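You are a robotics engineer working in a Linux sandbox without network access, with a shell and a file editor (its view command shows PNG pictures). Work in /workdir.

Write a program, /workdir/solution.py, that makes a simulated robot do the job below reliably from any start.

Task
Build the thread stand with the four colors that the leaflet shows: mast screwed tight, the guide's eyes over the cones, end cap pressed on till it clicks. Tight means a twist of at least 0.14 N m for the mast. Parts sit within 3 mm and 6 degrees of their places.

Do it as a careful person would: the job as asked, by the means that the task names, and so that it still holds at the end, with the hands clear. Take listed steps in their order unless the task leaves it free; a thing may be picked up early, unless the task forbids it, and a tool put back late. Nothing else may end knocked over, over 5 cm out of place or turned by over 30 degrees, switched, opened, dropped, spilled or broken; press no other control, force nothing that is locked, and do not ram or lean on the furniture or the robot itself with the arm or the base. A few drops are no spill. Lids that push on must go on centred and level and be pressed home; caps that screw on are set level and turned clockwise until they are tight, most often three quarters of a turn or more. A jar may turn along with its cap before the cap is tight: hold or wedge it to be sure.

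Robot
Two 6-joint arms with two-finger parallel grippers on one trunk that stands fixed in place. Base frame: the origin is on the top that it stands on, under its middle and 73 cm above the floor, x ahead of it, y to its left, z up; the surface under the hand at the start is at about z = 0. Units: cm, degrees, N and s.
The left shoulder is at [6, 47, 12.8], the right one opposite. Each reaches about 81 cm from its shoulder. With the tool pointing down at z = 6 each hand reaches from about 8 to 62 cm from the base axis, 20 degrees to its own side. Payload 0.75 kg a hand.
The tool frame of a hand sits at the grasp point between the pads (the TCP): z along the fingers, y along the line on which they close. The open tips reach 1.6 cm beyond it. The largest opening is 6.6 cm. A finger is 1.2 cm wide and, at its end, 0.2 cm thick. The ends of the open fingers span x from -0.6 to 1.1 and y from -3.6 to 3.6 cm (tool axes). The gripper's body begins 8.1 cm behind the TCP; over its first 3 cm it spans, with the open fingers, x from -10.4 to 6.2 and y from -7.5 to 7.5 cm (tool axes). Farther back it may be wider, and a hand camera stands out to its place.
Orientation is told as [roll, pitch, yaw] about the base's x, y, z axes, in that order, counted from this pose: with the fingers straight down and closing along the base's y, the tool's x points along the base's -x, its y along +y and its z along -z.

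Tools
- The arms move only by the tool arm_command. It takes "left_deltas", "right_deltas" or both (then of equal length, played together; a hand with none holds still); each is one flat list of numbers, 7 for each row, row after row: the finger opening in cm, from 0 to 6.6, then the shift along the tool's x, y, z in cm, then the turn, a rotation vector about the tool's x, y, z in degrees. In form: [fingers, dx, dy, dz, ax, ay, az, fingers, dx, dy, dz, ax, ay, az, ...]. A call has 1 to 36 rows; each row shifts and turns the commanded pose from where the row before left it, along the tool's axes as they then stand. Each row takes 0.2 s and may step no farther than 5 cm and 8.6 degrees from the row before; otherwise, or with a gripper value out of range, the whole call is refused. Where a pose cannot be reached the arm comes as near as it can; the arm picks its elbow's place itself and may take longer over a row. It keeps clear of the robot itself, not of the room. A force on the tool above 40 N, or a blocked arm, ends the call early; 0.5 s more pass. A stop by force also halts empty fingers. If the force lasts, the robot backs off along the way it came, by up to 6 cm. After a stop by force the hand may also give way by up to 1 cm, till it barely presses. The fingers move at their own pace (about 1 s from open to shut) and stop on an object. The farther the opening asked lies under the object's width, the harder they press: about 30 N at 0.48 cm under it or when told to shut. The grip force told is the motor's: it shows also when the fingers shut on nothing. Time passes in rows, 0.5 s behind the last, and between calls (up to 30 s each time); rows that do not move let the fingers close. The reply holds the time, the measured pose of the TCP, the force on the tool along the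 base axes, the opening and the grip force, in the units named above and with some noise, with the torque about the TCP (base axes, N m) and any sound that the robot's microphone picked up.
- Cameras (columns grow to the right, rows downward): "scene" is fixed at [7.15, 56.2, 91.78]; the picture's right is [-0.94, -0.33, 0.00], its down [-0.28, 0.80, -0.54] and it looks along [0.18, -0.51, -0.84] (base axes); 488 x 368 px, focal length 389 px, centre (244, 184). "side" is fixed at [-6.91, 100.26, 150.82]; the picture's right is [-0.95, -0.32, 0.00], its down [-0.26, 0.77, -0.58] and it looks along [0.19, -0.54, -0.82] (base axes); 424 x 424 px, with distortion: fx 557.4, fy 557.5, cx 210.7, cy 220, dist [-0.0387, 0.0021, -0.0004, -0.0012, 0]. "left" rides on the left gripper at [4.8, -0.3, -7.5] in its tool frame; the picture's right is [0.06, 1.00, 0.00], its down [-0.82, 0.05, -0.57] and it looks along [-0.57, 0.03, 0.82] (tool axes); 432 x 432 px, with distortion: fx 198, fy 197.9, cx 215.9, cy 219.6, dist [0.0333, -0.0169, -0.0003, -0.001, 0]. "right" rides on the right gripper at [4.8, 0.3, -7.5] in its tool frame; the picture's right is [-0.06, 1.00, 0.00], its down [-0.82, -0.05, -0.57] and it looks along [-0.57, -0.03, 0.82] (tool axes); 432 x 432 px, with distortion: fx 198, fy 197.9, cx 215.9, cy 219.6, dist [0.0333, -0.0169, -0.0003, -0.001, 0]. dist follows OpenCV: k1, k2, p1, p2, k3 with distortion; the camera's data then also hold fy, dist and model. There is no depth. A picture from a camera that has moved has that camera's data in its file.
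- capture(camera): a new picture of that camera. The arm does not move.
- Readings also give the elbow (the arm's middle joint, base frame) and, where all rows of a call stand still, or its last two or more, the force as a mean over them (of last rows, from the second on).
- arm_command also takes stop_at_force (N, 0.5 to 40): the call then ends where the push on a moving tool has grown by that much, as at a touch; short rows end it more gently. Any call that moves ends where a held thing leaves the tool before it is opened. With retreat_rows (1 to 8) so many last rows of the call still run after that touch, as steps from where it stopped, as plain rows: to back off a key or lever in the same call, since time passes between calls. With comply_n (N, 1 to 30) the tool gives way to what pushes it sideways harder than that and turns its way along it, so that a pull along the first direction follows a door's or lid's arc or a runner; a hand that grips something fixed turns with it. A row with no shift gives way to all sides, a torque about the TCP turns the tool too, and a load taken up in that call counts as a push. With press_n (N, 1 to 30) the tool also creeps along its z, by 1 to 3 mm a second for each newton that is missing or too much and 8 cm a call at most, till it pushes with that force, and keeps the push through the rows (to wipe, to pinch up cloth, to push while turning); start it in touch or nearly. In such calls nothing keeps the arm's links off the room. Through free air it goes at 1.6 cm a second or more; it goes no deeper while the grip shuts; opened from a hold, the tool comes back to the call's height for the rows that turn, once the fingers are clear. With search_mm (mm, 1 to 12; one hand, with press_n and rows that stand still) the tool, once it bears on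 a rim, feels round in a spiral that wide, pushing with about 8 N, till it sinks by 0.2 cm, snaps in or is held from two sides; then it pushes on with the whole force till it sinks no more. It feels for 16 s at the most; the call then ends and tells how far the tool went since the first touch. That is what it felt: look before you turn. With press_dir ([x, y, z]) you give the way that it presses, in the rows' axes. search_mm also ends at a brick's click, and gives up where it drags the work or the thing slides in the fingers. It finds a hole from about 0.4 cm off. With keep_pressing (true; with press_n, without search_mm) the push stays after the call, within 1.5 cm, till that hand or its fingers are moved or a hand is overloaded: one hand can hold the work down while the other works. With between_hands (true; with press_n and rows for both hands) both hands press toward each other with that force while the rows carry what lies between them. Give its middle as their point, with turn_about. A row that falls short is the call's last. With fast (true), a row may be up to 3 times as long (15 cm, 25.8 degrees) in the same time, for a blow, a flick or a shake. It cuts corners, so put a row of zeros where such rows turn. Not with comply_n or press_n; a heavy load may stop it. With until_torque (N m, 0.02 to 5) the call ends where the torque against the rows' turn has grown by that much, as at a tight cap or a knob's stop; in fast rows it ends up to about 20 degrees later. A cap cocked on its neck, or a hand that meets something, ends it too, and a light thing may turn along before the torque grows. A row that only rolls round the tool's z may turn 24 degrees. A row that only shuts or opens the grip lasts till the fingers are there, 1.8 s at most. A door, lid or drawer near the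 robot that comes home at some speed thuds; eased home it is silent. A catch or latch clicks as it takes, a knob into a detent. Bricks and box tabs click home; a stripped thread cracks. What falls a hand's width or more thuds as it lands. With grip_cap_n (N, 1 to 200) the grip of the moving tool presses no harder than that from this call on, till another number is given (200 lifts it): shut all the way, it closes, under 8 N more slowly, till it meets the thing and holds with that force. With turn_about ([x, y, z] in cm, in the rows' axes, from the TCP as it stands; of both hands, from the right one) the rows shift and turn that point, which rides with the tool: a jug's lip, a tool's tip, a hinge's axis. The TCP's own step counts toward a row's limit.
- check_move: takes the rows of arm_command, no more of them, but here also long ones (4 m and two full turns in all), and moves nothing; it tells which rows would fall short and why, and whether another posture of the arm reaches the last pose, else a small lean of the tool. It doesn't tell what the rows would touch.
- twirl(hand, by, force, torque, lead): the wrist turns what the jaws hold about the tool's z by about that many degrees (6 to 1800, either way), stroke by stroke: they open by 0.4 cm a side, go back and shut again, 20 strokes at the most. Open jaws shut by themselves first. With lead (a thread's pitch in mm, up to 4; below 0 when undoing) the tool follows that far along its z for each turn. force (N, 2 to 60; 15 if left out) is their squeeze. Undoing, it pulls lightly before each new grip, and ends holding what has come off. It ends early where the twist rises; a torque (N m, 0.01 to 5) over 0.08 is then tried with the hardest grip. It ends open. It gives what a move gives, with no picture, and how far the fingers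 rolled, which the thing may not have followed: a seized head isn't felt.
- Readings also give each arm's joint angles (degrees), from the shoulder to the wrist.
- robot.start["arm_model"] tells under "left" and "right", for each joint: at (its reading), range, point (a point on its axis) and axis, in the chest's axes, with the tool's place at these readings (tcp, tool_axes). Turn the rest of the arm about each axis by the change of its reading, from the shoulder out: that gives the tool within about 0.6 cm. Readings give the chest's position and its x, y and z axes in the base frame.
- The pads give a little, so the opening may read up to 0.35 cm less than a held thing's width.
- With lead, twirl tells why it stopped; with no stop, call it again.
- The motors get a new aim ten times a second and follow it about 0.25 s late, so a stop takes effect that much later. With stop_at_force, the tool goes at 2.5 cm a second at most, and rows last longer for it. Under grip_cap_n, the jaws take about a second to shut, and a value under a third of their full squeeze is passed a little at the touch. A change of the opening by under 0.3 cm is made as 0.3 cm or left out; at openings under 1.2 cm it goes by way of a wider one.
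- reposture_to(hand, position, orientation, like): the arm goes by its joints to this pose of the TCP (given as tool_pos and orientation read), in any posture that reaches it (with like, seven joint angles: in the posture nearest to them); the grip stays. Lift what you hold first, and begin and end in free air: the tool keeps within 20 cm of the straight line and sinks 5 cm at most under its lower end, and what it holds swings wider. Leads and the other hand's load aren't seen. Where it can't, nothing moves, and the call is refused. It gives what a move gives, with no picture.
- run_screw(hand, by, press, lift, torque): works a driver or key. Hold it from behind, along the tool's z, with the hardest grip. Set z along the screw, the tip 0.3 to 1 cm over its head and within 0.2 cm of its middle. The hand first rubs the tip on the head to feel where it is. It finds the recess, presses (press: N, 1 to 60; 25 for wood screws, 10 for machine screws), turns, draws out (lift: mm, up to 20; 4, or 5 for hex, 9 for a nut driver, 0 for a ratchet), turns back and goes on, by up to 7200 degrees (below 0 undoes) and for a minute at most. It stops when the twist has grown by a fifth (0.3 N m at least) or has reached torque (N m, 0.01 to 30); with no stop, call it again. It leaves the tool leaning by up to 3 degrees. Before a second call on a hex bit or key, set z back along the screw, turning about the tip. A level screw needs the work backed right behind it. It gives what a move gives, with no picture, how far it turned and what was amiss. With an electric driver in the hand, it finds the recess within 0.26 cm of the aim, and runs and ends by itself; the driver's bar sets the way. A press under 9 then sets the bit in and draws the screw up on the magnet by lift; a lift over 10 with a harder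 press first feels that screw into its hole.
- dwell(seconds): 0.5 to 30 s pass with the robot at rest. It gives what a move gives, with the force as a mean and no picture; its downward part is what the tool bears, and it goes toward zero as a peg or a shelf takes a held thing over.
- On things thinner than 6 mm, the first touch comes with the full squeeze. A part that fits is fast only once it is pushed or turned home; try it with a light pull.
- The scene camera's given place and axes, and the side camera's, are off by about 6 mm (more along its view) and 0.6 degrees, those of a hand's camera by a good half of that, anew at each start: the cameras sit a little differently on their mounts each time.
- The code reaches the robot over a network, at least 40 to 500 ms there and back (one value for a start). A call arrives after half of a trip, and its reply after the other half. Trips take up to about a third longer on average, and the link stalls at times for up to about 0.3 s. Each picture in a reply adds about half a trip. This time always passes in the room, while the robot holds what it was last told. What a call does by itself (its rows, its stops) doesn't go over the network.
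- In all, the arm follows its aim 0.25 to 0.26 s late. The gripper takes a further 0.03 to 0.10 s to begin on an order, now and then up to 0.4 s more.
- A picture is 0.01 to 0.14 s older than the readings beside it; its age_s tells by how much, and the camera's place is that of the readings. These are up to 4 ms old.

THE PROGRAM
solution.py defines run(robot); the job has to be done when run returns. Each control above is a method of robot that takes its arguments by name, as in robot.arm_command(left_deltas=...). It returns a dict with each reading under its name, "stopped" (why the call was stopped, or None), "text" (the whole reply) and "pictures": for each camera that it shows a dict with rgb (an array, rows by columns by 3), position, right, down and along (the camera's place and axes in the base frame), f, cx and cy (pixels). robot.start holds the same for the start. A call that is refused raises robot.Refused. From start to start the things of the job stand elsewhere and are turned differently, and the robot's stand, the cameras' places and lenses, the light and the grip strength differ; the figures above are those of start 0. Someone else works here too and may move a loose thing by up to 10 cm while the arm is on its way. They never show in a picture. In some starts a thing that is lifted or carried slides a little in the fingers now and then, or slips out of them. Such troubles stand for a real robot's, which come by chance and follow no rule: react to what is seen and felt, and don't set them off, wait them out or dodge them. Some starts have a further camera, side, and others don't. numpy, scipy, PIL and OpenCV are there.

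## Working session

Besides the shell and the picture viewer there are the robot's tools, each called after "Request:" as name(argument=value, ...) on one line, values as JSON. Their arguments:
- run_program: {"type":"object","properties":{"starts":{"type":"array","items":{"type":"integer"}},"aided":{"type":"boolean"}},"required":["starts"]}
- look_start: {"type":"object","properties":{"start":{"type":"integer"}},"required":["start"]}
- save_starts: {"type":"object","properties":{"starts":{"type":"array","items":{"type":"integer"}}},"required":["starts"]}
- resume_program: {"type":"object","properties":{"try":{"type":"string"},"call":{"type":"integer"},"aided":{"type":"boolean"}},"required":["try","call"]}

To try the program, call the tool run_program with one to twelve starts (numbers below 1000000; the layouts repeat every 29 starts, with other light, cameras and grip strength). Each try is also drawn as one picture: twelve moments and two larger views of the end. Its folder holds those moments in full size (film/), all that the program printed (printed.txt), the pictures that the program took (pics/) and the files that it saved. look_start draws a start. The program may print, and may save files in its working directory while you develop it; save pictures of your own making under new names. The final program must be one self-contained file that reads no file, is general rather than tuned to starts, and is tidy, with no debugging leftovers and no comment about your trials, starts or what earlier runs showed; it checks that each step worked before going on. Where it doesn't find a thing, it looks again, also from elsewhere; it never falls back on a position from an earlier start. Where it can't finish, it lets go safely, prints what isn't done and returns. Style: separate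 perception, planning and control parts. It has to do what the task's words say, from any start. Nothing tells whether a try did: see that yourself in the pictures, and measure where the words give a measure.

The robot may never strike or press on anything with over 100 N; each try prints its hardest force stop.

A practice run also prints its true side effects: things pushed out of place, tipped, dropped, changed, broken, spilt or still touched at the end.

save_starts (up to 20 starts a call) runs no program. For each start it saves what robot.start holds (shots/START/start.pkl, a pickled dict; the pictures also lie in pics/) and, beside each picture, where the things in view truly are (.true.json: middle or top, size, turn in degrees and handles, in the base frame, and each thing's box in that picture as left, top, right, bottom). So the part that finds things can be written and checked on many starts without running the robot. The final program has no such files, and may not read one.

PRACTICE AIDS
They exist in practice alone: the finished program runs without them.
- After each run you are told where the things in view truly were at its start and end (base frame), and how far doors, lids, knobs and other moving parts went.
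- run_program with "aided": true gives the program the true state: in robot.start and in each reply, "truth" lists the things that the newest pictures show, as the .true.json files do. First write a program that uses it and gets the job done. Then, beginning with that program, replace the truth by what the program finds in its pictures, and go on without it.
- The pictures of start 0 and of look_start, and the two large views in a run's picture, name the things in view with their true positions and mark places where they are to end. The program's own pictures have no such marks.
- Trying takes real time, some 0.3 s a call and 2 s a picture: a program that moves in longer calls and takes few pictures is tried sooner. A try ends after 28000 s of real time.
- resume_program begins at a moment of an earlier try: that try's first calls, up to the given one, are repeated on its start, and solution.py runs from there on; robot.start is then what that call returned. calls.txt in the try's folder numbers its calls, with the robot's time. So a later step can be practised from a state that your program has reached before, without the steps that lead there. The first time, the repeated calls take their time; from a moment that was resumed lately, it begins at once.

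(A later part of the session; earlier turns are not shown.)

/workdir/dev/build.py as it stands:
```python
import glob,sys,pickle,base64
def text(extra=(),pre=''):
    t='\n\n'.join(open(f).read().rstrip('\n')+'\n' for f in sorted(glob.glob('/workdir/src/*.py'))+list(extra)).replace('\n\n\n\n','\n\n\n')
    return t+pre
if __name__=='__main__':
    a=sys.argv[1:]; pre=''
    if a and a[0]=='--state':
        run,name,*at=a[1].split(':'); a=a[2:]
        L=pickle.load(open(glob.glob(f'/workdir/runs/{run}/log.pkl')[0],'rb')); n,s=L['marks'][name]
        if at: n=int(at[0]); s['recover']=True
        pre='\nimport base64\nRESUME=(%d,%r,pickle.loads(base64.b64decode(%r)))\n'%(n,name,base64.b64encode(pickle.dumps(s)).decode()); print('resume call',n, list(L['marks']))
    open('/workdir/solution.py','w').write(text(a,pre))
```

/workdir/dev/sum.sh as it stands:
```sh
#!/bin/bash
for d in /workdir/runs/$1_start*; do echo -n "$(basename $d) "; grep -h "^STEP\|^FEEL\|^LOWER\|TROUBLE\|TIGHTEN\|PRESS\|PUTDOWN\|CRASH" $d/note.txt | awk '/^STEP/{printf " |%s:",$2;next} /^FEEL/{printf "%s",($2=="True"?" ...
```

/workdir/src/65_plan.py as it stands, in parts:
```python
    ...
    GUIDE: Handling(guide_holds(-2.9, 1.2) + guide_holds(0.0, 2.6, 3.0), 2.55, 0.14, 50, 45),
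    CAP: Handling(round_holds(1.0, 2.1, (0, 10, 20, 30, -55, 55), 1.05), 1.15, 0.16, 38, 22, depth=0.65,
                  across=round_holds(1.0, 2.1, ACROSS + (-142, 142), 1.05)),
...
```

Request:
run_program(starts=[195,170,179,9,128,137,141,21,169,136,165,132])

```text
start 195: the program ran to its end; ended at 1008 s after 639 calls; force stops 0; side effects: none; picture: runs/073_start195/film.png
truly, at the start (base frame, cm): cone stand base middle [29.8, -3.0, 4.8], turned -90.0 degrees; cone holder middle [26.0, 19.0, 3.0], turned -90.0 degrees; cone holder middle [39.1, 27.7, 3.0], turned -1.0 degrees; cone holder middle [34.6, 16.8, 3.0], turned -1.0 degrees; cone holder middle [45.0, 37.2, 3.0], turned 126.0 degrees; blue thread cone middle [43.5, -28.2, 6.1], turned 54.0 degrees; white thread cone middle [26.0, -24.5, 6.1], turned -90.0 degrees; black thread cone middle [39.4, -37.4, 6.1], turned 13.0 degrees; beige thread cone middle [35.0, -24.5, 6.1], turned -90.0 degrees; thread guide middle [43.9, -4.5, 1.6], turned 96.0 degrees; mast middle [27.0, 36.8, 13.8], turned -90.0 degrees; end cap middle [32.9, 40.5, 1.9], turned -107.0 degrees; green work board middle [34.5, -3.0, 0.5], turned -90.0 degrees; red thread cone middle [26.0, -33.5, 6.1], turned -90.0 degrees; leaflet middle [60.9, 10.8, 13.3], turned -90.0 degrees; peg block middle [27.0, 36.8, 2.5], turned -90.0 degrees
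truly, at the end (base frame, cm): cone stand base middle [29.8, -3.1, 4.8], turned -90.0 degrees; cone holder middle [27.2, -14.3, 4.6], turned 171.0 degrees; cone holder middle [27.3, 0.8, 4.6], turned -36.0 degrees; cone holder middle [27.2, 8.2, 4.6], turned -5.0 degrees; cone holder middle [27.3, -6.7, 4.6], turned 93.0 degrees; blue thread cone middle [27.2, 8.3, 8.1], turned -28.0 degrees; white thread cone middle [27.3, 0.9, 8.1], turned -74.0 degrees; black thread cone middle [27.3, -6.7, 8.1], turned 64.0 degrees; beige thread cone middle [27.1, -14.4, 8.1], turned -74.0 degrees; thread guide middle [30.7, -3.1, 24.4], turned -90.0 degrees; mast middle [33.5, -3.1, 15.0], turned -117.0 degrees; end cap middle [33.5, -3.1, 26.1], turned 122.0 degrees; red thread cone middle [26.0, -33.5, 6.1], turned -90.0 degrees; peg block middle [27.0, 36.8, 2.5], turned -90.0 degrees
The leaflet shows: blue, white, black, beige
The thread stand is built.

start 170: the program ran to its end; ended at 963 s after 637 calls; force stops 0; side effects: none; picture: runs/073_start170/film.png
truly, at the start (base frame, cm): cone stand base middle [29.8, -3.0, 4.8], turned -90.0 degrees; cone holder middle [26.0, 19.0, 3.0], turned -90.0 degrees; cone holder middle [26.0, 27.8, 3.0], turned -90.0 degrees; cone holder middle [34.8, 19.0, 3.0], turned -90.0 degrees; cone holder middle [46.1, 32.1, 3.0], turned -156.0 degrees; blue thread cone middle [45.1, -26.0, 6.1], turned 19.0 degrees; white thread cone middle [26.0, -24.5, 6.1], turned -90.0 degrees; black thread cone middle [34.6, -44.2, 6.1], turned 62.0 degrees; beige thread cone middle [35.0, -24.5, 6.1], turned -90.0 degrees; thread guide middle [43.2, -3.0, 1.6], turned -90.0 degrees; mast middle [27.0, 36.8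, 13.8], turned -90.0 degrees; end cap middle [44.9, 38.3, 1.9], turned 91.0 degrees; red thread cone middle [26.0, -33.5, 6.1], turned -90.0 degrees; green work board middle [34.5, -3.0, 0.5], turned -90.0 degrees; leaflet middle [62.4, 11.6, 13.3], turned -89.0 degrees; peg block middle [27.0, 36.8, 2.5], turned -90.0 degrees
truly, at the end (base frame, cm): cone stand base middle [29.9, -3.0, 4.8], turned -90.0 degrees; cone holder middle [27.5, 0.8, 4.6], turned -108.0 degrees; cone holder middle [27.4, -14.1, 4.6], turned 154.0 degrees; cone holder middle [27.5, 8.3, 4.6], turned -92.0 degrees; cone holder middle [27.3, -6.7, 4.6], turned 176.0 degrees; blue thread cone middle [27.7, 8.2, 8.1], turned 8.0 degrees; white thread cone middle [27.5, 1.0, 8.1], turned -77.0 degrees; black thread cone middle [27.2, -6.7, 8.1], turned 116.0 degrees; beige thread cone middle [27.4, -14.1, 8.1], turned -77.0 degrees; thread guide middle [30.8, -2.9, 24.4], turned -90.0 degrees; mast middle [33.6, -3.0, 15.0], turned -123.0 degrees; end cap middle [33.6, -3.0, 26.1], turned 62.0 degrees; red thread cone middle [26.0, -33.5, 6.1], turned -90.0 degrees; peg block middle [27.0, 36.8, 2.5], turned -90.0 degrees
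The leaflet shows: blue, white, black, beige
The thread stand is built.

start 179: the program ran to its end; ended at 626 s after 420 calls; force stops 0; side effects: none; picture: runs/073_start179/film.png
truly, at the start (base frame, cm): cone stand base middle [27.3, 2.3, 4.8], turned 92.0 degrees; cone holder middle [36.2, 44.4, 3.0], turned 6.0 degrees; cone holder middle [26.0, 32.8, 3.0], turned -90.0 degrees; cone holder middle [34.8, 24.0, 3.0], turned -90.0 degrees; cone holder middle [44.2, 26.0, 3.0], turned -127.0 degrees; blue thread cone middle [43.2, -24.9, 6.1], turned 41.0 degrees; white thread cone middle [26.0, -19.5, 6.1], turned -90.0 degrees; black thread cone middle [37.8, -38.8, 6.1], turned 123.0 degrees; beige thread cone middle [35.0, -19.5, 6.1], turned -90.0 degrees; thread guide middle [43.2, 2.0, 1.6], turned -90.0 degrees; mast middle [27.0, 41.8, 13.8], turned -90.0 degrees; end cap middle [43.9, 39.5, 1.9], turned -49.0 degrees; red thread cone middle [26.0, -28.5, 6.1], turned -90.0 degrees; green work board middle [34.5, 2.0, 0.5], turned -90.0 degrees; leaflet middle [62.6, 5.2, 13.3], turned -89.0 degrees; peg block middle [27.0, 41.8, 2.5], turned -90.0 degrees
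truly, at the end (base frame, cm): cone stand base middle [27.3, 2.3, 4.8], turned 92.0 degrees; cone holder middle [29.5, 13.6, 4.6], turned 61.0 degrees; cone holder middle [29.7, 6.1, 4.6], turned -170.0 degrees; cone holder middle [30.2, -8.9, 4.6], turned -108.0 degrees; cone holder middle [30.0, -1.4, 4.6], turned -167.0 degrees; blue thread cone middle [30.1, -8.8, 8.1], turned 90.0 degrees; white thread cone middle [29.9, -1.3, 8.1], turned -69.0 degrees; black thread cone middle [29.6, 6.2, 8.1], turned 169.0 degrees; beige thread cone middle [29.6, 13.5, 8.1], turned 0.0 degrees; thread guide middle [26.4, 2.2, 24.4], turned 91.0 degrees; mast middle [23.6, 2.2, 15.0], turned -158.0 degrees; end cap middle [23.6, 2.2, 26.1], turned -134.0 degrees; red thread cone middle [26.0, -28.5, 6.1], turned -90.0 degrees; peg block middle [27.0, 41.8, 2.5], turned -90.0 degrees
The leaflet shows: blue, white, black, beige
The thread stand is built.

start 9: the program ran to its end; ended at 673 s after 423 calls; force stops 0; side effects: none; picture: runs/073_start9/film.png
truly, at the start (base frame, cm): cone stand base middle [29.8, 7.0, 4.8], turned -90.0 degrees; cone holder middle [26.0, 29.0, 3.0], turned -90.0 degrees; cone holder middle [26.0, 37.8, 3.0], turned -90.0 degrees; cone holder middle [35.3, 27.0, 3.0], turned 11.0 degrees; cone holder middle [43.0, 51.4, 3.0], turned -91.0 degrees; blue thread cone middle [33.3, -25.0, 6.1], turned -2.0 degrees; white thread cone middle [47.4, -17.2, 6.1], turned 55.0 degrees; black thread cone middle [44.3, -25.6, 6.1], turned -172.0 degrees; beige thread cone middle [35.0, -14.5, 6.1], turned -90.0 degrees; thread guide middle [43.2, 7.0, 1.6], turned -90.0 degrees; mast middle [27.0, 46.8, 13.8], turned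 -90.0 degrees; end cap middle [40.0, 43.1, 1.9], turned -10.0 degrees; green work board middle [34.5, 7.0, 0.5], turned -90.0 degrees; leaflet middle [59.9, 22.9, 13.3], turned -88.0 degrees; red thread cone middle [26.0, -23.5, 6.1], turned -90.0 degrees; peg block middle [27.0, 46.8, 2.5], turned -90.0 degrees
truly, at the end (base frame, cm): cone stand base middle [29.8, 7.0, 4.8], turned -90.0 degrees; cone holder middle [27.2, 3.2, 4.6], turned -106.0 degrees; cone holder middle [27.3, -4.2, 4.6], turned -174.0 degrees; cone holder middle [27.3, 18.2, 4.6], turned -5.0 degrees; cone holder middle [27.3, 10.8, 4.6], turned -142.0 degrees; blue thread cone middle [27.3, 18.2, 8.1], turned 104.0 degrees; white thread cone middle [27.3, 11.0, 8.1], turned 139.0 degrees; black thread cone middle [27.3, 3.3, 8.1], turned -130.0 degrees; beige thread cone middle [27.4, -4.1, 8.1], turned -73.0 degrees; thread guide middle [30.7, 7.0, 24.4], turned -91.0 degrees; mast middle [33.5, 7.0, 15.0], turned -142.0 degrees; end cap middle [33.5, 7.0, 26.1], turned -49.0 degrees; red thread cone middle [26.0, -23.5, 6.1], turned -90.0 degrees; peg block middle [27.0, 46.8, 2.5], turned -90.0 degrees
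The leaflet shows: blue, white, black, beige
The thread stand is built.

start 128: the program ran to its end; ended at 852 s after 501 calls; force stops 0; side effects: none; picture: runs/073_start128/film.png
truly, at the start (base frame, cm): cone stand base middle [29.8, 2.0, 4.8], turned -90.0 degrees; cone holder middle [26.0, 24.0, 3.0], turned -90.0 degrees; cone holder middle [42.1, 43.2, 3.0], turned 26.0 degrees; cone holder middle [35.5, 22.0, 3.0], turned -144.0 degrees; cone holder middle [46.2, 25.2, 3.0], turned -173.0 degrees; blue thread cone middle [38.5, -28.1, 6.1], turned -62.0 degrees; white thread cone middle [26.0, -19.5, 6.1], turned -90.0 degrees; black thread cone middle [38.6, -38.5, 6.1], turned -50.0 degrees; beige thread cone middle [34.3, -18.1, 6.1], turned 76.0 degrees; thread guide middle [43.2, 2.0, 1.6], turned -90.0 degrees; mast middle [27.0, 41.8, 13.8], turned -90.0 degrees; end cap middle [47.3, 32.9, 1.9], turned -37.0 degrees; red thread cone middle [26.0, -28.5, 6.1], turned -90.0 degrees; green work board middle [34.5, 2.0, 0.5], turned -90.0 degrees; peg block middle [27.0, 41.8, 2.5], turned -90.0 degrees; leaflet middle [62.1, 6.5, 13.3], turned -93.0 degrees
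truly, at the end (base frame, cm): cone stand base middle [29.8, 2.0, 4.8], turned -90.0 degrees; cone holder middle [27.3, 5.7, 4.6], turned -101.0 degrees; cone holder middle [27.3, 13.3, 4.6], turned -15.0 degrees; cone holder middle [27.4, -1.8, 4.6], turned -171.0 degrees; cone holder middle [27.4, -9.3, 4.6], turned 160.0 degrees; blue thread cone middle [27.3, 13.4, 8.1], turned -167.0 degrees; white thread cone middle [27.3, 5.8, 8.1], turned 21.0 degrees; black thread cone middle [27.4, -1.7, 8.1], turned -1.0 degrees; beige thread cone middle [27.4, -9.2, 8.1], turned 99.0 degrees; thread guide middle [30.7, 2.0, 24.4], turned -90.0 degrees; mast middle [33.5, 2.0, 15.0], turned -126.0 degrees; end cap middle [33.5, 2.0, 26.1], turned -85.0 degrees; red thread cone middle [26.0, -28.5, 6.1], turned -90.0 degrees; peg block middle [27.0, 41.8, 2.5], turned -90.0 degrees
The leaflet shows: blue, white, black, beige
thread guide: the thread guide is no longer where it was
The thread stand is built.

start 137: the program ran to its end; ended at 879 s after 651 calls; force stops 0; side effects: none; picture: runs/073_start137/film.png
truly, at the start (base frame, cm): cone stand base middle [29.8, -3.0, 4.8], turned -90.0 degrees; cone holder middle [26.0, 19.0, 3.0], turned -90.0 degrees; cone holder middle [39.1, 27.7, 3.0], turned -1.0 degrees; cone holder middle [34.6, 16.8, 3.0], turned -1.0 degrees; cone holder middle [45.0, 37.2, 3.0], turned 126.0 degrees; blue thread cone middle [43.5, -28.2, 6.1], turned 54.0 degrees; white thread cone middle [26.0, -24.5, 6.1], turned -90.0 degrees; black thread cone middle [39.4, -37.4, 6.1], turned 13.0 degrees; beige thread cone middle [35.0, -24.5, 6.1], turned -90.0 degrees; thread guide middle [43.9, -4.5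, 1.6], turned 96.0 degrees; mast middle [27.0, 36.8, 13.8], turned -90.0 degrees; end cap middle [32.9, 40.5, 1.9], turned -107.0 degrees; red thread cone middle [26.0, -33.5, 6.1], turned -90.0 degrees; green work board middle [34.5, -3.0, 0.5], turned -90.0 degrees; leaflet middle [60.9, 10.8, 13.3], turned -90.0 degrees; peg block middle [27.0, 36.8, 2.5], turned -90.0 degrees
truly, at the end (base frame, cm): cone stand base middle [29.8, -3.0, 4.8], turned -90.0 degrees; cone holder middle [27.3, -14.2, 4.6], turned -141.0 degrees; cone holder middle [27.3, 0.8, 4.6], turned -28.0 degrees; cone holder middle [27.3, 8.3, 4.6], turned -8.0 degrees; cone holder middle [27.3, -6.7, 4.6], turned 94.0 degrees; blue thread cone middle [27.4, 8.4, 8.1], turned -38.0 degrees; white thread cone middle [27.4, 0.8, 8.1], turned -61.0 degrees; black thread cone middle [27.3, -6.8, 8.1], turned 53.0 degrees; beige thread cone middle [27.2, -14.0, 8.1], turned -65.0 degrees; thread guide middle [30.7, -3.0, 24.4], turned -91.0 degrees; mast middle [33.5, -3.0, 15.0], turned -121.0 degrees; end cap middle [33.5, -3.0, 26.1], turned 112.0 degrees; red thread cone middle [26.0, -33.5, 6.1], turned -90.0 degrees; peg block middle [27.0, 36.8, 2.5], turned -90.0 degrees
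The leaflet shows: blue, white, black, beige
The thread stand is built.

start 141: the program ran to its end; ended at 879 s after 485 calls; force stops 0; side effects: none; picture: runs/073_start141/film.png
truly, at the start (base frame, cm): cone stand base middle [29.8, -3.0, 4.8], turned -90.0 degrees; cone holder middle [26.0, 19.0, 3.0], turned -90.0 degrees; cone holder middle [26.0, 27.8, 3.0], turned -90.0 degrees; cone holder middle [34.8, 19.0, 3.0], turned -90.0 degrees; cone holder middle [46.1, 32.1, 3.0], turned -156.0 degrees; blue thread cone middle [45.1, -26.0, 6.1], turned 19.0 degrees; white thread cone middle [26.0, -24.5, 6.1], turned -90.0 degrees; black thread cone middle [34.6, -44.2, 6.1], turned 62.0 degrees; beige thread cone middle [35.0, -24.5, 6.1], turned -90.0 degrees; thread guide middle [43.2, -3.0, 1.6], turned -90.0 degrees; mast middle [27.0, 36.8, 13.8], turned -90.0 degrees; end cap middle [44.9, 38.3, 1.9], turned 91.0 degrees; green work board middle [34.5, -3.0, 0.5], turned -90.0 degrees; red thread cone middle [26.0, -33.5, 6.1], turned -90.0 degrees; leaflet middle [62.4, 11.6, 13.3], turned -89.0 degrees; peg block middle [27.0, 36.8, 2.5], turned -90.0 degrees
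truly, at the end (base frame, cm): cone stand base middle [29.8, -3.0, 4.8], turned -90.0 degrees; cone holder middle [27.4, 0.8, 4.6], turned -112.0 degrees; cone holder middle [27.3, -14.2, 4.6], turned 110.0 degrees; cone holder middle [27.4, 8.2, 4.6], turned -102.0 degrees; cone holder middle [27.4, -6.7, 4.6], turned -179.0 degrees; blue thread cone middle [27.4, 8.2, 8.1], turned 20.0 degrees; white thread cone middle [27.3, 0.9, 8.1], turned -92.0 degrees; black thread cone middle [27.4, -6.6, 8.1], turned 131.0 degrees; beige thread cone middle [27.3, -14.0, 8.1], turned -75.0 degrees; thread guide middle [30.7, -3.0, 24.4], turned -90.0 degrees; mast middle [33.5, -3.0, 15.0], turned -178.0 degrees; end cap middle [33.5, -3.0, 26.1], turned 14.0 degrees; red thread cone middle [26.0, -33.5, 6.1], turned -90.0 degrees; peg block middle [27.0, 36.8, 2.5], turned -90.0 degrees
The leaflet shows: blue, white, black, beige
white cone: the white cone is not where it was
The thread stand is built.

start 21: the program ran to its end; ended at 955 s after 678 calls; force stops 0; side effects: none; picture: runs/073_start21/film.png
truly, at the start (base frame, cm): cone stand base middle [29.8, -3.0, 4.8], turned -90.0 degrees; cone holder middle [26.0, 19.0, 3.0], turned -90.0 degrees; cone holder middle [39.1, 27.7, 3.0], turned -1.0 degrees; cone holder middle [34.6, 16.8, 3.0], turned -1.0 degrees; cone holder middle [45.0, 37.2, 3.0], turned 126.0 degrees; blue thread cone middle [43.5, -28.2, 6.1], turned 54.0 degrees; white thread cone middle [26.0, -24.5, 6.1], turned -90.0 degrees; black thread cone middle [39.4, -37.4, 6.1], turned 13.0 degrees; beige thread cone middle [35.0, -24.5, 6.1], turned -90.0 degrees; thread guide middle [43.9, -4.5, 1.6],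 turned 96.0 degrees; mast middle [27.0, 36.8, 13.8], turned -90.0 degrees; end cap middle [32.9, 40.5, 1.9], turned -107.0 degrees; green work board middle [34.5, -3.0, 0.5], turned -90.0 degrees; red thread cone middle [26.0, -33.5, 6.1], turned -90.0 degrees; leaflet middle [60.9, 10.8, 13.3], turned -90.0 degrees; peg block middle [27.0, 36.8, 2.5], turned -90.0 degrees
truly, at the end (base frame, cm): cone stand base middle [29.8, -3.0, 4.8], turned -90.0 degrees; cone holder middle [27.3, -14.2, 4.6], turned 168.0 degrees; cone holder middle [27.3, 0.7, 4.6], turned -25.0 degrees; cone holder middle [27.3, 8.3, 4.6], turned -9.0 degrees; cone holder middle [27.3, -6.7, 4.6], turned 97.0 degrees; blue thread cone middle [27.4, 8.4, 8.1], turned -32.0 degrees; white thread cone middle [27.4, 0.7, 8.1], turned -89.0 degrees; black thread cone middle [27.4, -6.6, 8.1], turned 52.0 degrees; beige thread cone middle [27.2, -14.0, 8.1], turned -88.0 degrees; thread guide middle [30.6, -3.0, 24.4], turned -90.0 degrees; mast middle [33.5, -3.0, 15.0], turned -118.0 degrees; end cap middle [33.5, -3.0, 26.1], turned 131.0 degrees; red thread cone middle [26.0, -33.5, 6.1], turned -90.0 degrees; peg block middle [27.0, 36.8, 2.5], turned -90.0 degrees
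The leaflet shows: blue, white, black, beige
beige cone: the beige cone is no longer where it was
The thread stand is built.

start 169: the program ran to its end; ended at 912 s after 631 calls; force stops 0; side effects: none; picture: runs/073_start169/film.png
truly, at the start (base frame, cm): cone stand base middle [29.8, 2.0, 4.8], turned -90.0 degrees; cone holder middle [44.3, 36.9, 3.0], turned -86.0 degrees; cone holder middle [26.0, 32.8, 3.0], turned -90.0 degrees; cone holder middle [35.6, 21.9, 3.0], turned 49.0 degrees; cone holder middle [36.1, 48.2, 2.7], turned 89.0 degrees; blue thread cone middle [44.4, -22.0, 6.1], turned 3.0 degrees; white thread cone middle [26.0, -19.5, 6.1], turned -90.0 degrees; black thread cone middle [38.0, -30.4, 6.1], turned 166.0 degrees; beige thread cone middle [35.0, -19.5, 6.1], turned -90.0 degrees; thread guide middle [44.1, -1.3, 1.6], turned -97.0 degrees; mast middle [27.0, 41.8, 13.8], turned -90.0 degrees; end cap middle [42.9, 44.3, 1.9], turned -25.0 degrees; green work board middle [34.5, 2.0, 0.5], turned -90.0 degrees; red thread cone middle [26.0, -28.5, 6.1], turned -90.0 degrees; leaflet middle [63.6, 17.2, 13.3], turned -90.0 degrees; peg block middle [27.0, 41.8, 2.5], turned -90.0 degrees
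truly, at the end (base frame, cm): cone stand base middle [29.8, 2.0, 4.8], turned -90.0 degrees; cone holder middle [27.4, 5.8, 4.6], turned -144.0 degrees; cone holder middle [27.4, -9.2, 4.6], turned 162.0 degrees; cone holder middle [27.4, -1.8, 4.6], turned -1.0 degrees; blue thread cone middle [27.3, 13.5, 8.1], turned -68.0 degrees; white thread cone middle [27.5, 6.0, 8.1], turned -74.0 degrees; black thread cone middle [27.3, -1.7, 8.1], turned -163.0 degrees; beige thread cone middle [27.3, -9.1, 8.1], turned -68.0 degrees; thread guide middle [30.7, 1.9, 24.4], turned -90.0 degrees; mast middle [33.5, 2.0, 15.0], turned -140.0 degrees; end cap middle [33.5, 2.0, 26.1], turned -85.0 degrees; red thread cone middle [26.0, -28.5, 6.1], turned -90.0 degrees; peg block middle [27.0, 41.8, 2.5], turned -90.0 degrees
The leaflet shows: blue, white, black, beige
thread guide: the thread guide is no longer where it was
The thread stand is built.

start 136: the program ran to its end; ended at 936 s after 506 calls; force stops 0; side effects: none; picture: runs/073_start136/film.png
truly, at the start (base frame, cm): cone stand base middle [29.8, 2.0, 4.8], turned -90.0 degrees; cone holder middle [42.0, 29.8, 3.0], turned 106.0 degrees; cone holder middle [40.4, 48.4, 2.6], turned -76.0 degrees; cone holder middle [34.8, 24.0, 3.0], turned -90.0 degrees; cone holder middle [45.0, 37.4, 3.0], turned -94.0 degrees; blue thread cone middle [35.0, -28.5, 6.1], turned -90.0 degrees; white thread cone middle [26.0, -19.5, 6.1], turned -90.0 degrees; black thread cone middle [35.5, -36.1, 6.1], turned -108.0 degrees; beige thread cone middle [35.0, -19.5, 6.1], turned -90.0 degrees; thread guide middle [44.3, 4.8, 1.6], turned -96.0 degrees; mast middle [27.0, 41.8, 13.8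], turned -90.0 degrees; end cap middle [34.3, 32.5, 1.9], turned 180.0 degrees; red thread cone middle [26.0, -28.5, 6.1], turned -90.0 degrees; green work board middle [34.5, 2.0, 0.5], turned -90.0 degrees; leaflet middle [61.6, 16.5, 13.3], turned -88.0 degrees; peg block middle [27.0, 41.8, 2.5], turned -90.0 degrees
truly, at the end (base frame, cm): cone stand base middle [29.8, 2.0, 4.8], turned -90.0 degrees; cone holder middle [27.3, 5.7, 4.6], turned 53.0 degrees; cone holder middle [27.3, -1.7, 4.6], turned -172.0 degrees; cone holder middle [27.3, 13.2, 4.6], turned -100.0 degrees; cone holder middle [27.3, -9.2, 4.6], turned 172.0 degrees; blue thread cone middle [27.3, 13.2, 8.1], turned 40.0 degrees; white thread cone middle [27.1, 5.6, 8.1], turned 17.0 degrees; black thread cone middle [27.1, -1.8, 8.1], turned -65.0 degrees; beige thread cone middle [27.3, -9.3, 8.1], turned -69.0 degrees; thread guide middle [30.7, 2.0, 24.4], turned -89.0 degrees; mast middle [33.5, 2.0, 15.0], turned -133.0 degrees; end cap middle [33.5, 2.0, 26.1], turned 149.0 degrees; red thread cone middle [26.0, -28.5, 6.1], turned -90.0 degrees; peg block middle [27.0, 41.8, 2.5], turned -90.0 degrees
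The leaflet shows: blue, white, black, beige
The thread stand is built.

start 165: the program ran to its end; ended at 994 s after 601 calls; force stops 0; side effects: none; picture: runs/073_start165/film.png
truly, at the start (base frame, cm): cone stand base middle [29.8, 2.0, 4.8], turned -90.0 degrees; cone holder middle [42.0, 29.8, 3.0], turned 106.0 degrees; cone holder middle [40.4, 48.4, 2.6], turned -76.0 degrees; cone holder middle [34.8, 24.0, 3.0], turned -90.0 degrees; cone holder middle [45.0, 37.4, 3.0], turned -94.0 degrees; blue thread cone middle [35.0, -28.5, 6.1], turned -90.0 degrees; white thread cone middle [26.0, -19.5, 6.1], turned -90.0 degrees; black thread cone middle [35.5, -36.1, 6.1], turned -108.0 degrees; beige thread cone middle [35.0, -19.5, 6.1], turned -90.0 degrees; thread guide middle [44.3, 4.8, 1.6], turned -96.0 degrees; mast middle [27.0, 41.8, 13.8], turned -90.0 degrees; end cap middle [34.3, 32.5, 1.9], turned 180.0 degrees; green work board middle [34.5, 2.0, 0.5], turned -90.0 degrees; red thread cone middle [26.0, -28.5, 6.1], turned -90.0 degrees; leaflet middle [61.6, 16.5, 13.3], turned -88.0 degrees; peg block middle [27.0, 41.8, 2.5], turned -90.0 degrees
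truly, at the end (base frame, cm): cone stand base middle [29.8, 2.0, 4.8], turned -90.0 degrees; cone holder middle [27.4, 5.8, 4.6], turned 87.0 degrees; cone holder middle [27.3, -1.7, 4.6], turned -170.0 degrees; cone holder middle [27.4, 13.2, 4.6], turned -95.0 degrees; cone holder middle [27.3, -9.2, 4.6], turned 177.0 degrees; blue thread cone middle [27.3, 13.1, 8.1], turned 52.0 degrees; white thread cone middle [27.4, 5.8, 8.1], turned -76.0 degrees; black thread cone middle [27.5, -1.6, 8.1], turned -60.0 degrees; beige thread cone middle [27.3, -9.1, 8.1], turned -78.0 degrees; thread guide middle [30.7, 1.9, 24.4], turned -89.0 degrees; mast middle [33.5, 2.0, 15.0], turned -152.0 degrees; end cap middle [33.5, 2.0, 26.1], turned 153.0 degrees; red thread cone middle [26.0, -28.5, 6.1], turned -90.0 degrees; peg block middle [27.0, 41.8, 2.5], turned -90.0 degrees
The leaflet shows: blue, white, black, beige
cone holder: the cone holder is no longer where it was
The thread stand is built.

start 132: the program ran to its end; ended at 894 s after 484 calls; force stops 0; side effects: none; picture: runs/073_start132/film.png
truly, at the start (base frame, cm): cone stand base middle [29.8, 2.0, 4.8], turned -90.0 degrees; cone holder middle [26.0, 24.0, 3.0], turned -90.0 degrees; cone holder middle [43.3, 37.5, 3.0], turned -154.0 degrees; cone holder middle [34.8, 24.0, 3.0], turned -90.0 degrees; cone holder middle [35.5, 43.9, 3.0], turned -9.0 degrees; blue thread cone middle [38.7, -38.3, 6.1], turned -72.0 degrees; white thread cone middle [26.0, -19.5, 6.1], turned -90.0 degrees; black thread cone middle [38.4, -29.2, 6.1], turned -139.0 degrees; beige thread cone middle [35.0, -19.5, 6.1], turned -90.0 degrees; thread guide middle [43.2, 2.0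, 1.6], turned -90.0 degrees; mast middle [27.0, 41.8, 13.8], turned -90.0 degrees; end cap middle [43.1, 48.7, 1.1], turned -168.0 degrees; red thread cone middle [26.0, -28.5, 6.1], turned -90.0 degrees; green work board middle [34.5, 2.0, 0.5], turned -90.0 degrees; peg block middle [27.0, 41.8, 2.5], turned -90.0 degrees; leaflet middle [62.8, 17.3, 13.3], turned -88.0 degrees
truly, at the end (base frame, cm): cone stand base middle [29.8, 2.0, 4.8], turned -90.0 degrees; cone holder middle [27.3, 13.2, 4.6], turned -81.0 degrees; cone holder middle [27.3, -1.7, 4.6], turned 153.0 degrees; cone holder middle [27.3, 5.9, 4.6], turned -113.0 degrees; cone holder middle [27.3, -9.2, 4.6], turned 42.0 degrees; blue thread cone middle [27.3, 13.2, 8.1], turned -40.0 degrees; white thread cone middle [27.3, 5.9, 8.1], turned -80.0 degrees; black thread cone middle [27.3, -1.7, 8.1], turned -95.0 degrees; beige thread cone middle [27.4, -9.2, 8.1], turned -81.0 degrees; thread guide middle [30.7, 2.1, 24.4], turned -89.0 degrees; mast middle [33.5, 2.0, 15.0], turned -123.0 degrees; end cap middle [33.5, 2.0, 26.1], turned 106.0 degrees; red thread cone middle [26.0, -28.5, 6.1], turned -90.0 degrees; peg block middle [27.0, 41.8, 2.5], turned -90.0 degrees
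The leaflet shows: blue, white, black, beige
The thread stand is built.
```

```bash
cd /workdir && cp final_candidate3.py solution.py; dev/sum.sh 073 | grep start; for d in runs/073_start*; do echo "$(basename $d) $(grep -m1 '^   thread guide' $d/note.txt)"; awk '/^STEP 10/{p=1} /^DOME/{p=0} p&&/^FEEL/{s=$0; sub(/side.*Fz/,"Fz",s); sub(/.* h /,"",s); print "   ",s} p&&/^LOWER|^SEATED|^PICK|^TEXT heard/{print "   ",substr($0,1,60)}' $d/note.txt; done
```

```text
073_start128  |0:+ |1:+ |2:+ |3:+ |4:+ |5:+ |6:+ |7:+ |8:-+TFTFTT |9:>!+ |10:--PT CALLS 501 MB 273 cpu 62.85
073_start132  |0:+ |1:+ |2:+ |3:---+ |4:+ |5:+ |6:+ |7:+ |8:+TT |9:>+ |10:>--PT CALLS 484 MB 270 cpu 72.37
073_start136  |0:+ |1:+ |2:+ |3:+ |4:>+ |5:+ |6:+ |7:+ |8:---+TFTT |9:>+ |10:--PT CALLS 506 MB 271 cpu 62.5
073_start137  |0:+ |1:+ |2:-+ |3:>+ |4:+ |5:+ |6:+ |7:+ |8:------+TFTFTFTFTFTT |9:>+ |10:>--+-PT CALLS 651 MB 272 cpu 65.24
073_start141  |0:+ |1:+ |2:+ |3:>+ |4:+ |5:!+ |6:+ |7:+ |8:+TT |9:>+ |10:--PT CALLS 485 MB 270 cpu 65.41
073_start165  |0:+ |1:!+ |2:+ |3:+ |4:>+ |5:+ |6:+ |7:+ |8:----+TFTFTT |9:>+ |10:----PT CALLS 601 MB 271 cpu 70.79
073_start169  |0:+ |1:+ |2:+ |3:+ |4:--+ |5:+ |6:+ |7:+ |8:--+TFTFTFTFTFTFTFTT |9:!>+ |10:--PT CALLS 631 MB 272 cpu 65.12
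073_start170  |0:+ |1:+ |2:+ |3:>+ |4:+ |5:+ |6:+ |7:+ |8:-----+TFTFTFTFTFTFTFTT |9:>+ |10:----PT CALLS 637 MB 270 cpu 63.8
073_start179  |0:+ |1:+ |2:+ |3:+ |4:+ |5:+ |6:+ |7:>+ |8:+TT |9:>+ |10:--PT CALLS 420 MB 271 cpu 55.92
073_start195  |0:+ |1:+ |2:+ |3:>+ |4:--+ |5:+ |6:+ |7:+ |8:+TFTFTFTFTFTFTFTFTFTT |9:>+ |10:>--PT CALLS 639 MB 270 cpu 72.63
073_start21  |0:+ |1:+ |2:+ |3:>+ |4:+ |5:+ |6:+ |7:!+ |8:------+TFTFTFTFTFTT |9:>+ |10:>--PT CALLS 678 MB 271 cpu 77.95
073_start9  |0:+ |1:+ |2:+ |3:+ |4:>+ |5:+ |6:+ |7:+ |8:-+TT |9:+ |10:--PT CALLS 423 MB 268 cpu 55.92
073_start128    thread guide p[46.1   2.04  0.92] t0.0/-4 y-89.9 
    PICK end cap left lean 20 p[47.43 32.88  0.83] t3.1/160 y1.1
    [ 0.53  0.45  0.29  0.13 -0.03 -0.25 -0.28 -0.68 -1.02 -1.03 -1.06] Fz 0.3
    LOWER True [0.04 0.03 0.13] F [ 6.3 -7.8  7.3]
    SEATED end cap p[ 0.28 -0.07 -0.05] t0.2/-75 y42.4
073_start132    thread guide p[46.14  2.11  0.92] t0.0/-5 y-89.8 
    PICK end cap left lean 55 p[43.11 47.74  1.05] t86.3/94 y57.
    PICK end cap left lean 20 p[ 13.81 -14.16  -0.01] t0.0/-105 
    [ 0.93  0.55  0.33  0.08 -0.14 -0.24 -0.26 -0.38 -0.93 -1.12 -1.16 -1.14] Fz 3.1
    LOWER True [ 0.01 -0.04  0.  ] F [  6.8 -10.5   8.4]
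    SEATED end cap p[ 0.09 -0.13 -0.01] t0.3/-61 y128.7
073_start136    thread guide p[47.01  4.43  0.95] t0.1/-166 y-96.3 
    PICK end cap left lean 20 p[34.31 32.43  0.88] t0.0/-94 y0.0
    [ 0.73  0.49  0.25  0.1   0.1  -0.1  -0.26 -0.59 -0.83 -0.9  -0.97 -0.98] Fz 9.2
    LOWER True [ 0.02 -0.05  0.07] F [ 6.  -8.5  8.3]
    SEATED end cap p[ 0.14 -0.02 -0.07] t0.4/-78 y59.1
073_start137    thread guide p[41.59 -5.02  0.98] t0.8/-104 y96.1 
    PICK end cap left lean 0 p[33.72 40.28  0.88] t0.0/159 y0.0 
    PICK end cap right lean 20 p[14.03 -3.05  0.02] t0.0/125 y-9
    [ 0.69  0.58  0.6   0.2  -0.23 -0.23 -0.24] Fz 7.1
    [ 0.82  0.52  0.48  0.42  0.14  0.07 -0.02 -0.33 -0.38 -0.4 ] Fz 2.6
    [ 1.14  0.82  0.48  0.25  0.07 -0.19 -0.27 -0.7  -0.82 -0.87 -1.09 -1.25 -1.24 -1.26] Fz 6.1
    LOWER True [-0.08  0.07 -0.08] F [10.1 18.2  8.4]
    SEATED end cap p[-0.15  0.16  0.02] t0.2/-137 y-47.1
073_start141    thread guide p[45.72 -2.61  0.92] t0.0/-22 y-89.8 
    PICK end cap left lean 30 p[44.53 38.58  0.87] t0.0/-129 y-0
    [ 0.32  0.28  0.23  0.11  0.07  0.03 -0.03 -0.11 -0.19 -0.72 -0.74 -0.89 -0.98 -0.99 -1.  ] Fz -0.7
    LOWER True [0.03 0.01 0.18] F [ 5.7 -7.9  7.9]
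    SEATED end cap p[0.11 0.06 0.03] t0.2/-64 y15.0
073_start165    thread guide p[46.97  4.47  0.98] t0.1/-13 y-96.3 
    PICK end cap left lean 20 p[34.3  32.43  0.88] t0.0/-159 y-0
    [ 0.63  0.51  0.22 -0.   -0.17 -0.29 -0.36 -0.43 -0.56] Fz 3.9
    [ 1.11  0.74  0.55 -0.02 -0.18 -0.31 -0.33 -0.35] Fz 0.3
    [ 1.01  0.42  0.26 -0.12 -0.24 -0.27 -0.43 -0.71 -0.79 -1.14 -1.21 -1.22 -1.24] Fz 5.5
    LOWER True [ 0.04  0.05 -0.05] F [ 9.6 -9.3  9. ]
    SEATED end cap p[ 0.11  0.06 -0.03] t0.4/-50 y51.9
073_start169    thread guide p[46.7  -1.3   0.98] t0.4/168 y-96.3 
    PICK end cap left lean 20 p[42.4  44.56  0.88] t0.0/-144 y0.
    [ 0.28  0.28  0.54  0.5   0.51  0.31  0.27  0.04 -0.   -0.25 -0.39 -0.51 -0.64 -0.78 -1.16 -1.18 -1.19] Fz 6.1
    LOWER True [ 0.03  0.03 -0.  ] F [  7.  -10.1   7.7]
    SEATED end cap p[ 0.12 -0.01 -0.02] t0.2/-73 y28.9
073_start170    thread guide p[45.7  -2.68  0.92] t0.0/17 y-89.6 
    PICK end cap left lean 30 p[44.46 38.55  0.88] t0.0/-89 y0.0
    [ 0.43  0.42  0.33 -0.01 -0.19 -0.27 -0.3  -0.36] Fz 9.3
    [0.82 0.45 0.1  0.01 0.01 0.01] Fz 3.3
    [ 0.41  0.33  0.2   0.06  0.03 -0.13 -0.63 -0.8  -0.89 -0.89 -0.9 ] Fz 8.4
    LOWER True [-0.05  0.05  0.24] F [ 6.7 -9.6  9. ]
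    SEATED end cap p[0.09 0.01 0.01] t0.3/-77 y56.6
073_start179    thread guide p[46.35  2.27  0.92] t0.0/14 y-89.7 
    PICK end cap left lean 10 p[43.98 39.72  0.89] t0.0/168 y0.0
    [ 0.71  0.31 -0.07 -0.21 -0.27 -0.42 -0.57 -0.7  -0.85 -1.06 -1.06 -1.06] Fz 3.4
    LOWER True [0.03 0.   0.07] F [ 2.9 -6.2  9.7]
    SEATED end cap p[ 0.2  -0.23 -0.03] t0.4/-97 y-178.0
073_start195    thread guide p[41.59 -5.04  0.99] t0.9/-74 y96.3 
    PICK end cap left lean 0 p[33.72 40.27  0.88] t0.0/-175 y-0.
    PICK end cap right lean 20 p[14.06 -3.14  0.02] t0.0/-127 y-
    [ 1.02  0.73  0.51  0.28 -0.05 -0.33 -0.36 -0.42 -0.98 -1.12 -1.2  -1.2  -1.23] Fz 9.9
    LOWER True [-0.06  0.06 -0.05] F [ 7.2 10.6  8.3]
    SEATED end cap p[-0.08  0.12 -0.  ] t0.1/-82 y-38.5
073_start21    thread guide p[41.58 -5.08  0.95] t0.9/-93 y96.2 
    PICK end cap left lean 0 p[33.69 40.28  0.89] t0.0/-152 y0.0
    PICK end cap right lean 20 p[13.96 -3.18  0.02] t0.0/104 y-1
    [ 1.26  0.77  0.33  0.12 -0.01 -0.2  -0.21 -0.4  -0.45 -0.62 -1.07 -1.1  -1.2  -1.19] Fz 7.0
    LOWER True [-0.02  0.05  0.  ] F [ 8.1 13.   8.7]
    SEATED end cap p[-0.09  0.08  0.04] t0.2/-124 y-32.5
073_start9    thread guide p[46.45  6.44  0.93] t0.0/-33 y-90.7 
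    PICK end cap left lean 10 p[40.89 42.61  0.89] t0.0/162 y-0.
    [ 1.15  0.72  0.67  0.44 -0.01 -0.37 -0.57 -0.61 -0.83 -1.01 -1.18 -1.18 -1.19] Fz 8.7
    LOWER True [ 0.09  0.04 -0.07] F [ 7.2 -9.4  8.4]
    SEATED end cap p[ 0.13 -0.13 -0.03] t0.3/-57 y52.5
```

```bash
cd /workdir && sed -i 's/38, 22, depth=0.65,/38, 22, depth=0.7,/' src/65_plan.py && grep -c "^STROKE" runs/073_start*/note.txt | tr '\n' ' ' && python3 dev/build.py && cp solution.py final_candidate4.py && cp -r src src_old_074 && echo && diff final_candidate3.py solution.py; awk 'length>120' solution.py | wc -l; grep -n "open(\|pickle\|truth\|note(" solution.py | head; python3 -m py_compile solution.py && md5sum solution.py
```

```text
runs/073_start128/note.txt:15 runs/073_start132/note.txt:11 runs/073_start136/note.txt:13 runs/073_start137/note.txt:19 runs/073_start141/note.txt:11 runs/073_start165/note.txt:15 runs/073_start169/note.txt:22 runs/073_start170/note.txt:22 runs/073_start179/note.txt:6 runs/073_start195/note.txt:26 runs/073_start21/note.txt:19 runs/073_start9/note.txt:6 
1086c1086,1090
<         fit = fit_resting(nearest_views(chart.views, options[0](shape.skin.mean(0)), 7), shape, options, room)
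---
>         views = nearest_views(chart.views, options[0](shape.skin.mean(0)), 7)
>         fit = fit_resting(views, shape, options, room)
>         if shape is GUIDE:  # any straight edge mimics the outline of its bar, so its colour counts too
>             bonus = max(0.0, filling(views, shape, fit.pose, room.parts)[1] - 0.75)
>             fit.share, fit.grade = fit.share + bonus, fit.grade + bonus
1514,1516c1518,1521
<     within `play` of it, in a hold that leans by `lean` at most. Set down tipped by up to `slack`, it rights
<     itself. `relay` is the cost of setting it down on its way. The holds `across` it, and then the snug ones,
<     only serve to shift it when it has fallen where no other hold gets at it."""
---
>     within `play` of it, in a hold that leans by `lean` at most; only `depth` farther down is it surely on.
>     Set down tipped by up to `slack`, it rights itself. `relay` is the cost of setting it down on its way.
>     The holds `across` it, and then the snug ones, only serve to shift it when it has fallen where no other
>     hold gets at it."""
1518,1519c1523,1524
<     def __init__(self, holds, entry, play, lean, slack, relay=6.0, across=()):
<         self.holds, self.across = holds, across
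---
>     def __init__(self, holds, entry, play, lean, slack, relay=6.0, depth=0.5, across=()):
>         self.holds, self.across, self.depth = holds, across, depth
1532c1537
<     CAP: Handling(round_holds(1.0, 2.1, (0, 10, 20, 30, -55, 55), 1.05), 1.15, 0.16, 38, 22,
---
>     CAP: Handling(round_holds(1.0, 2.1, (0, 10, 20, 30, -55, 55), 1.05), 1.15, 0.16, 38, 22, depth=0.7,
2233c2238
<     def feel(self, arm, foot, top, up, play):
---
>     def feel(self, arm, foot, top, up, play, depth=0.5):
2235c2240
<         meets a pin. Returns whether it went on, and how far off centre it was when it last went freely."""
---
>         meets a pin. Returns whether it went on by `depth`, and how far off centre it was when it last went freely."""
2242c2247
<         while lag < (0.25 if miss @ up < 0.12 else 0.7) and miss @ up > -0.5 and arm.force @ up < 20:
---
>         while lag < (0.25 if miss @ up < 0.12 else 0.7) and miss @ up > -depth and arm.force @ up < 20:
2252c2257
<         return miss @ up <= -0.5, offset
---
>         return miss @ up <= -depth, offset
2294a2300,2301
>             if step.shape is CAP:  # glare on its dome would let it seem farther off from look to look
>                 arm.load.pose = planned
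2299c2306
<             on, offset = self.feel(arm, arm.load.pose.p, top, up, handling.play)
---
>             on, offset = self.feel(arm, arm.load.pose.p, top, up, handling.play, handling.depth)
0
1841:    def note(self, reply):
1933:        self.note(robot.start)
1940:    def note(self, reply):
1943:            arm.note(reply)
1953:            stopped = self.note(self.robot.arm_command(**deltas, **options))["stopped"]
f8df3e198de7a1726933eb020d08b0e0  solution.py
```

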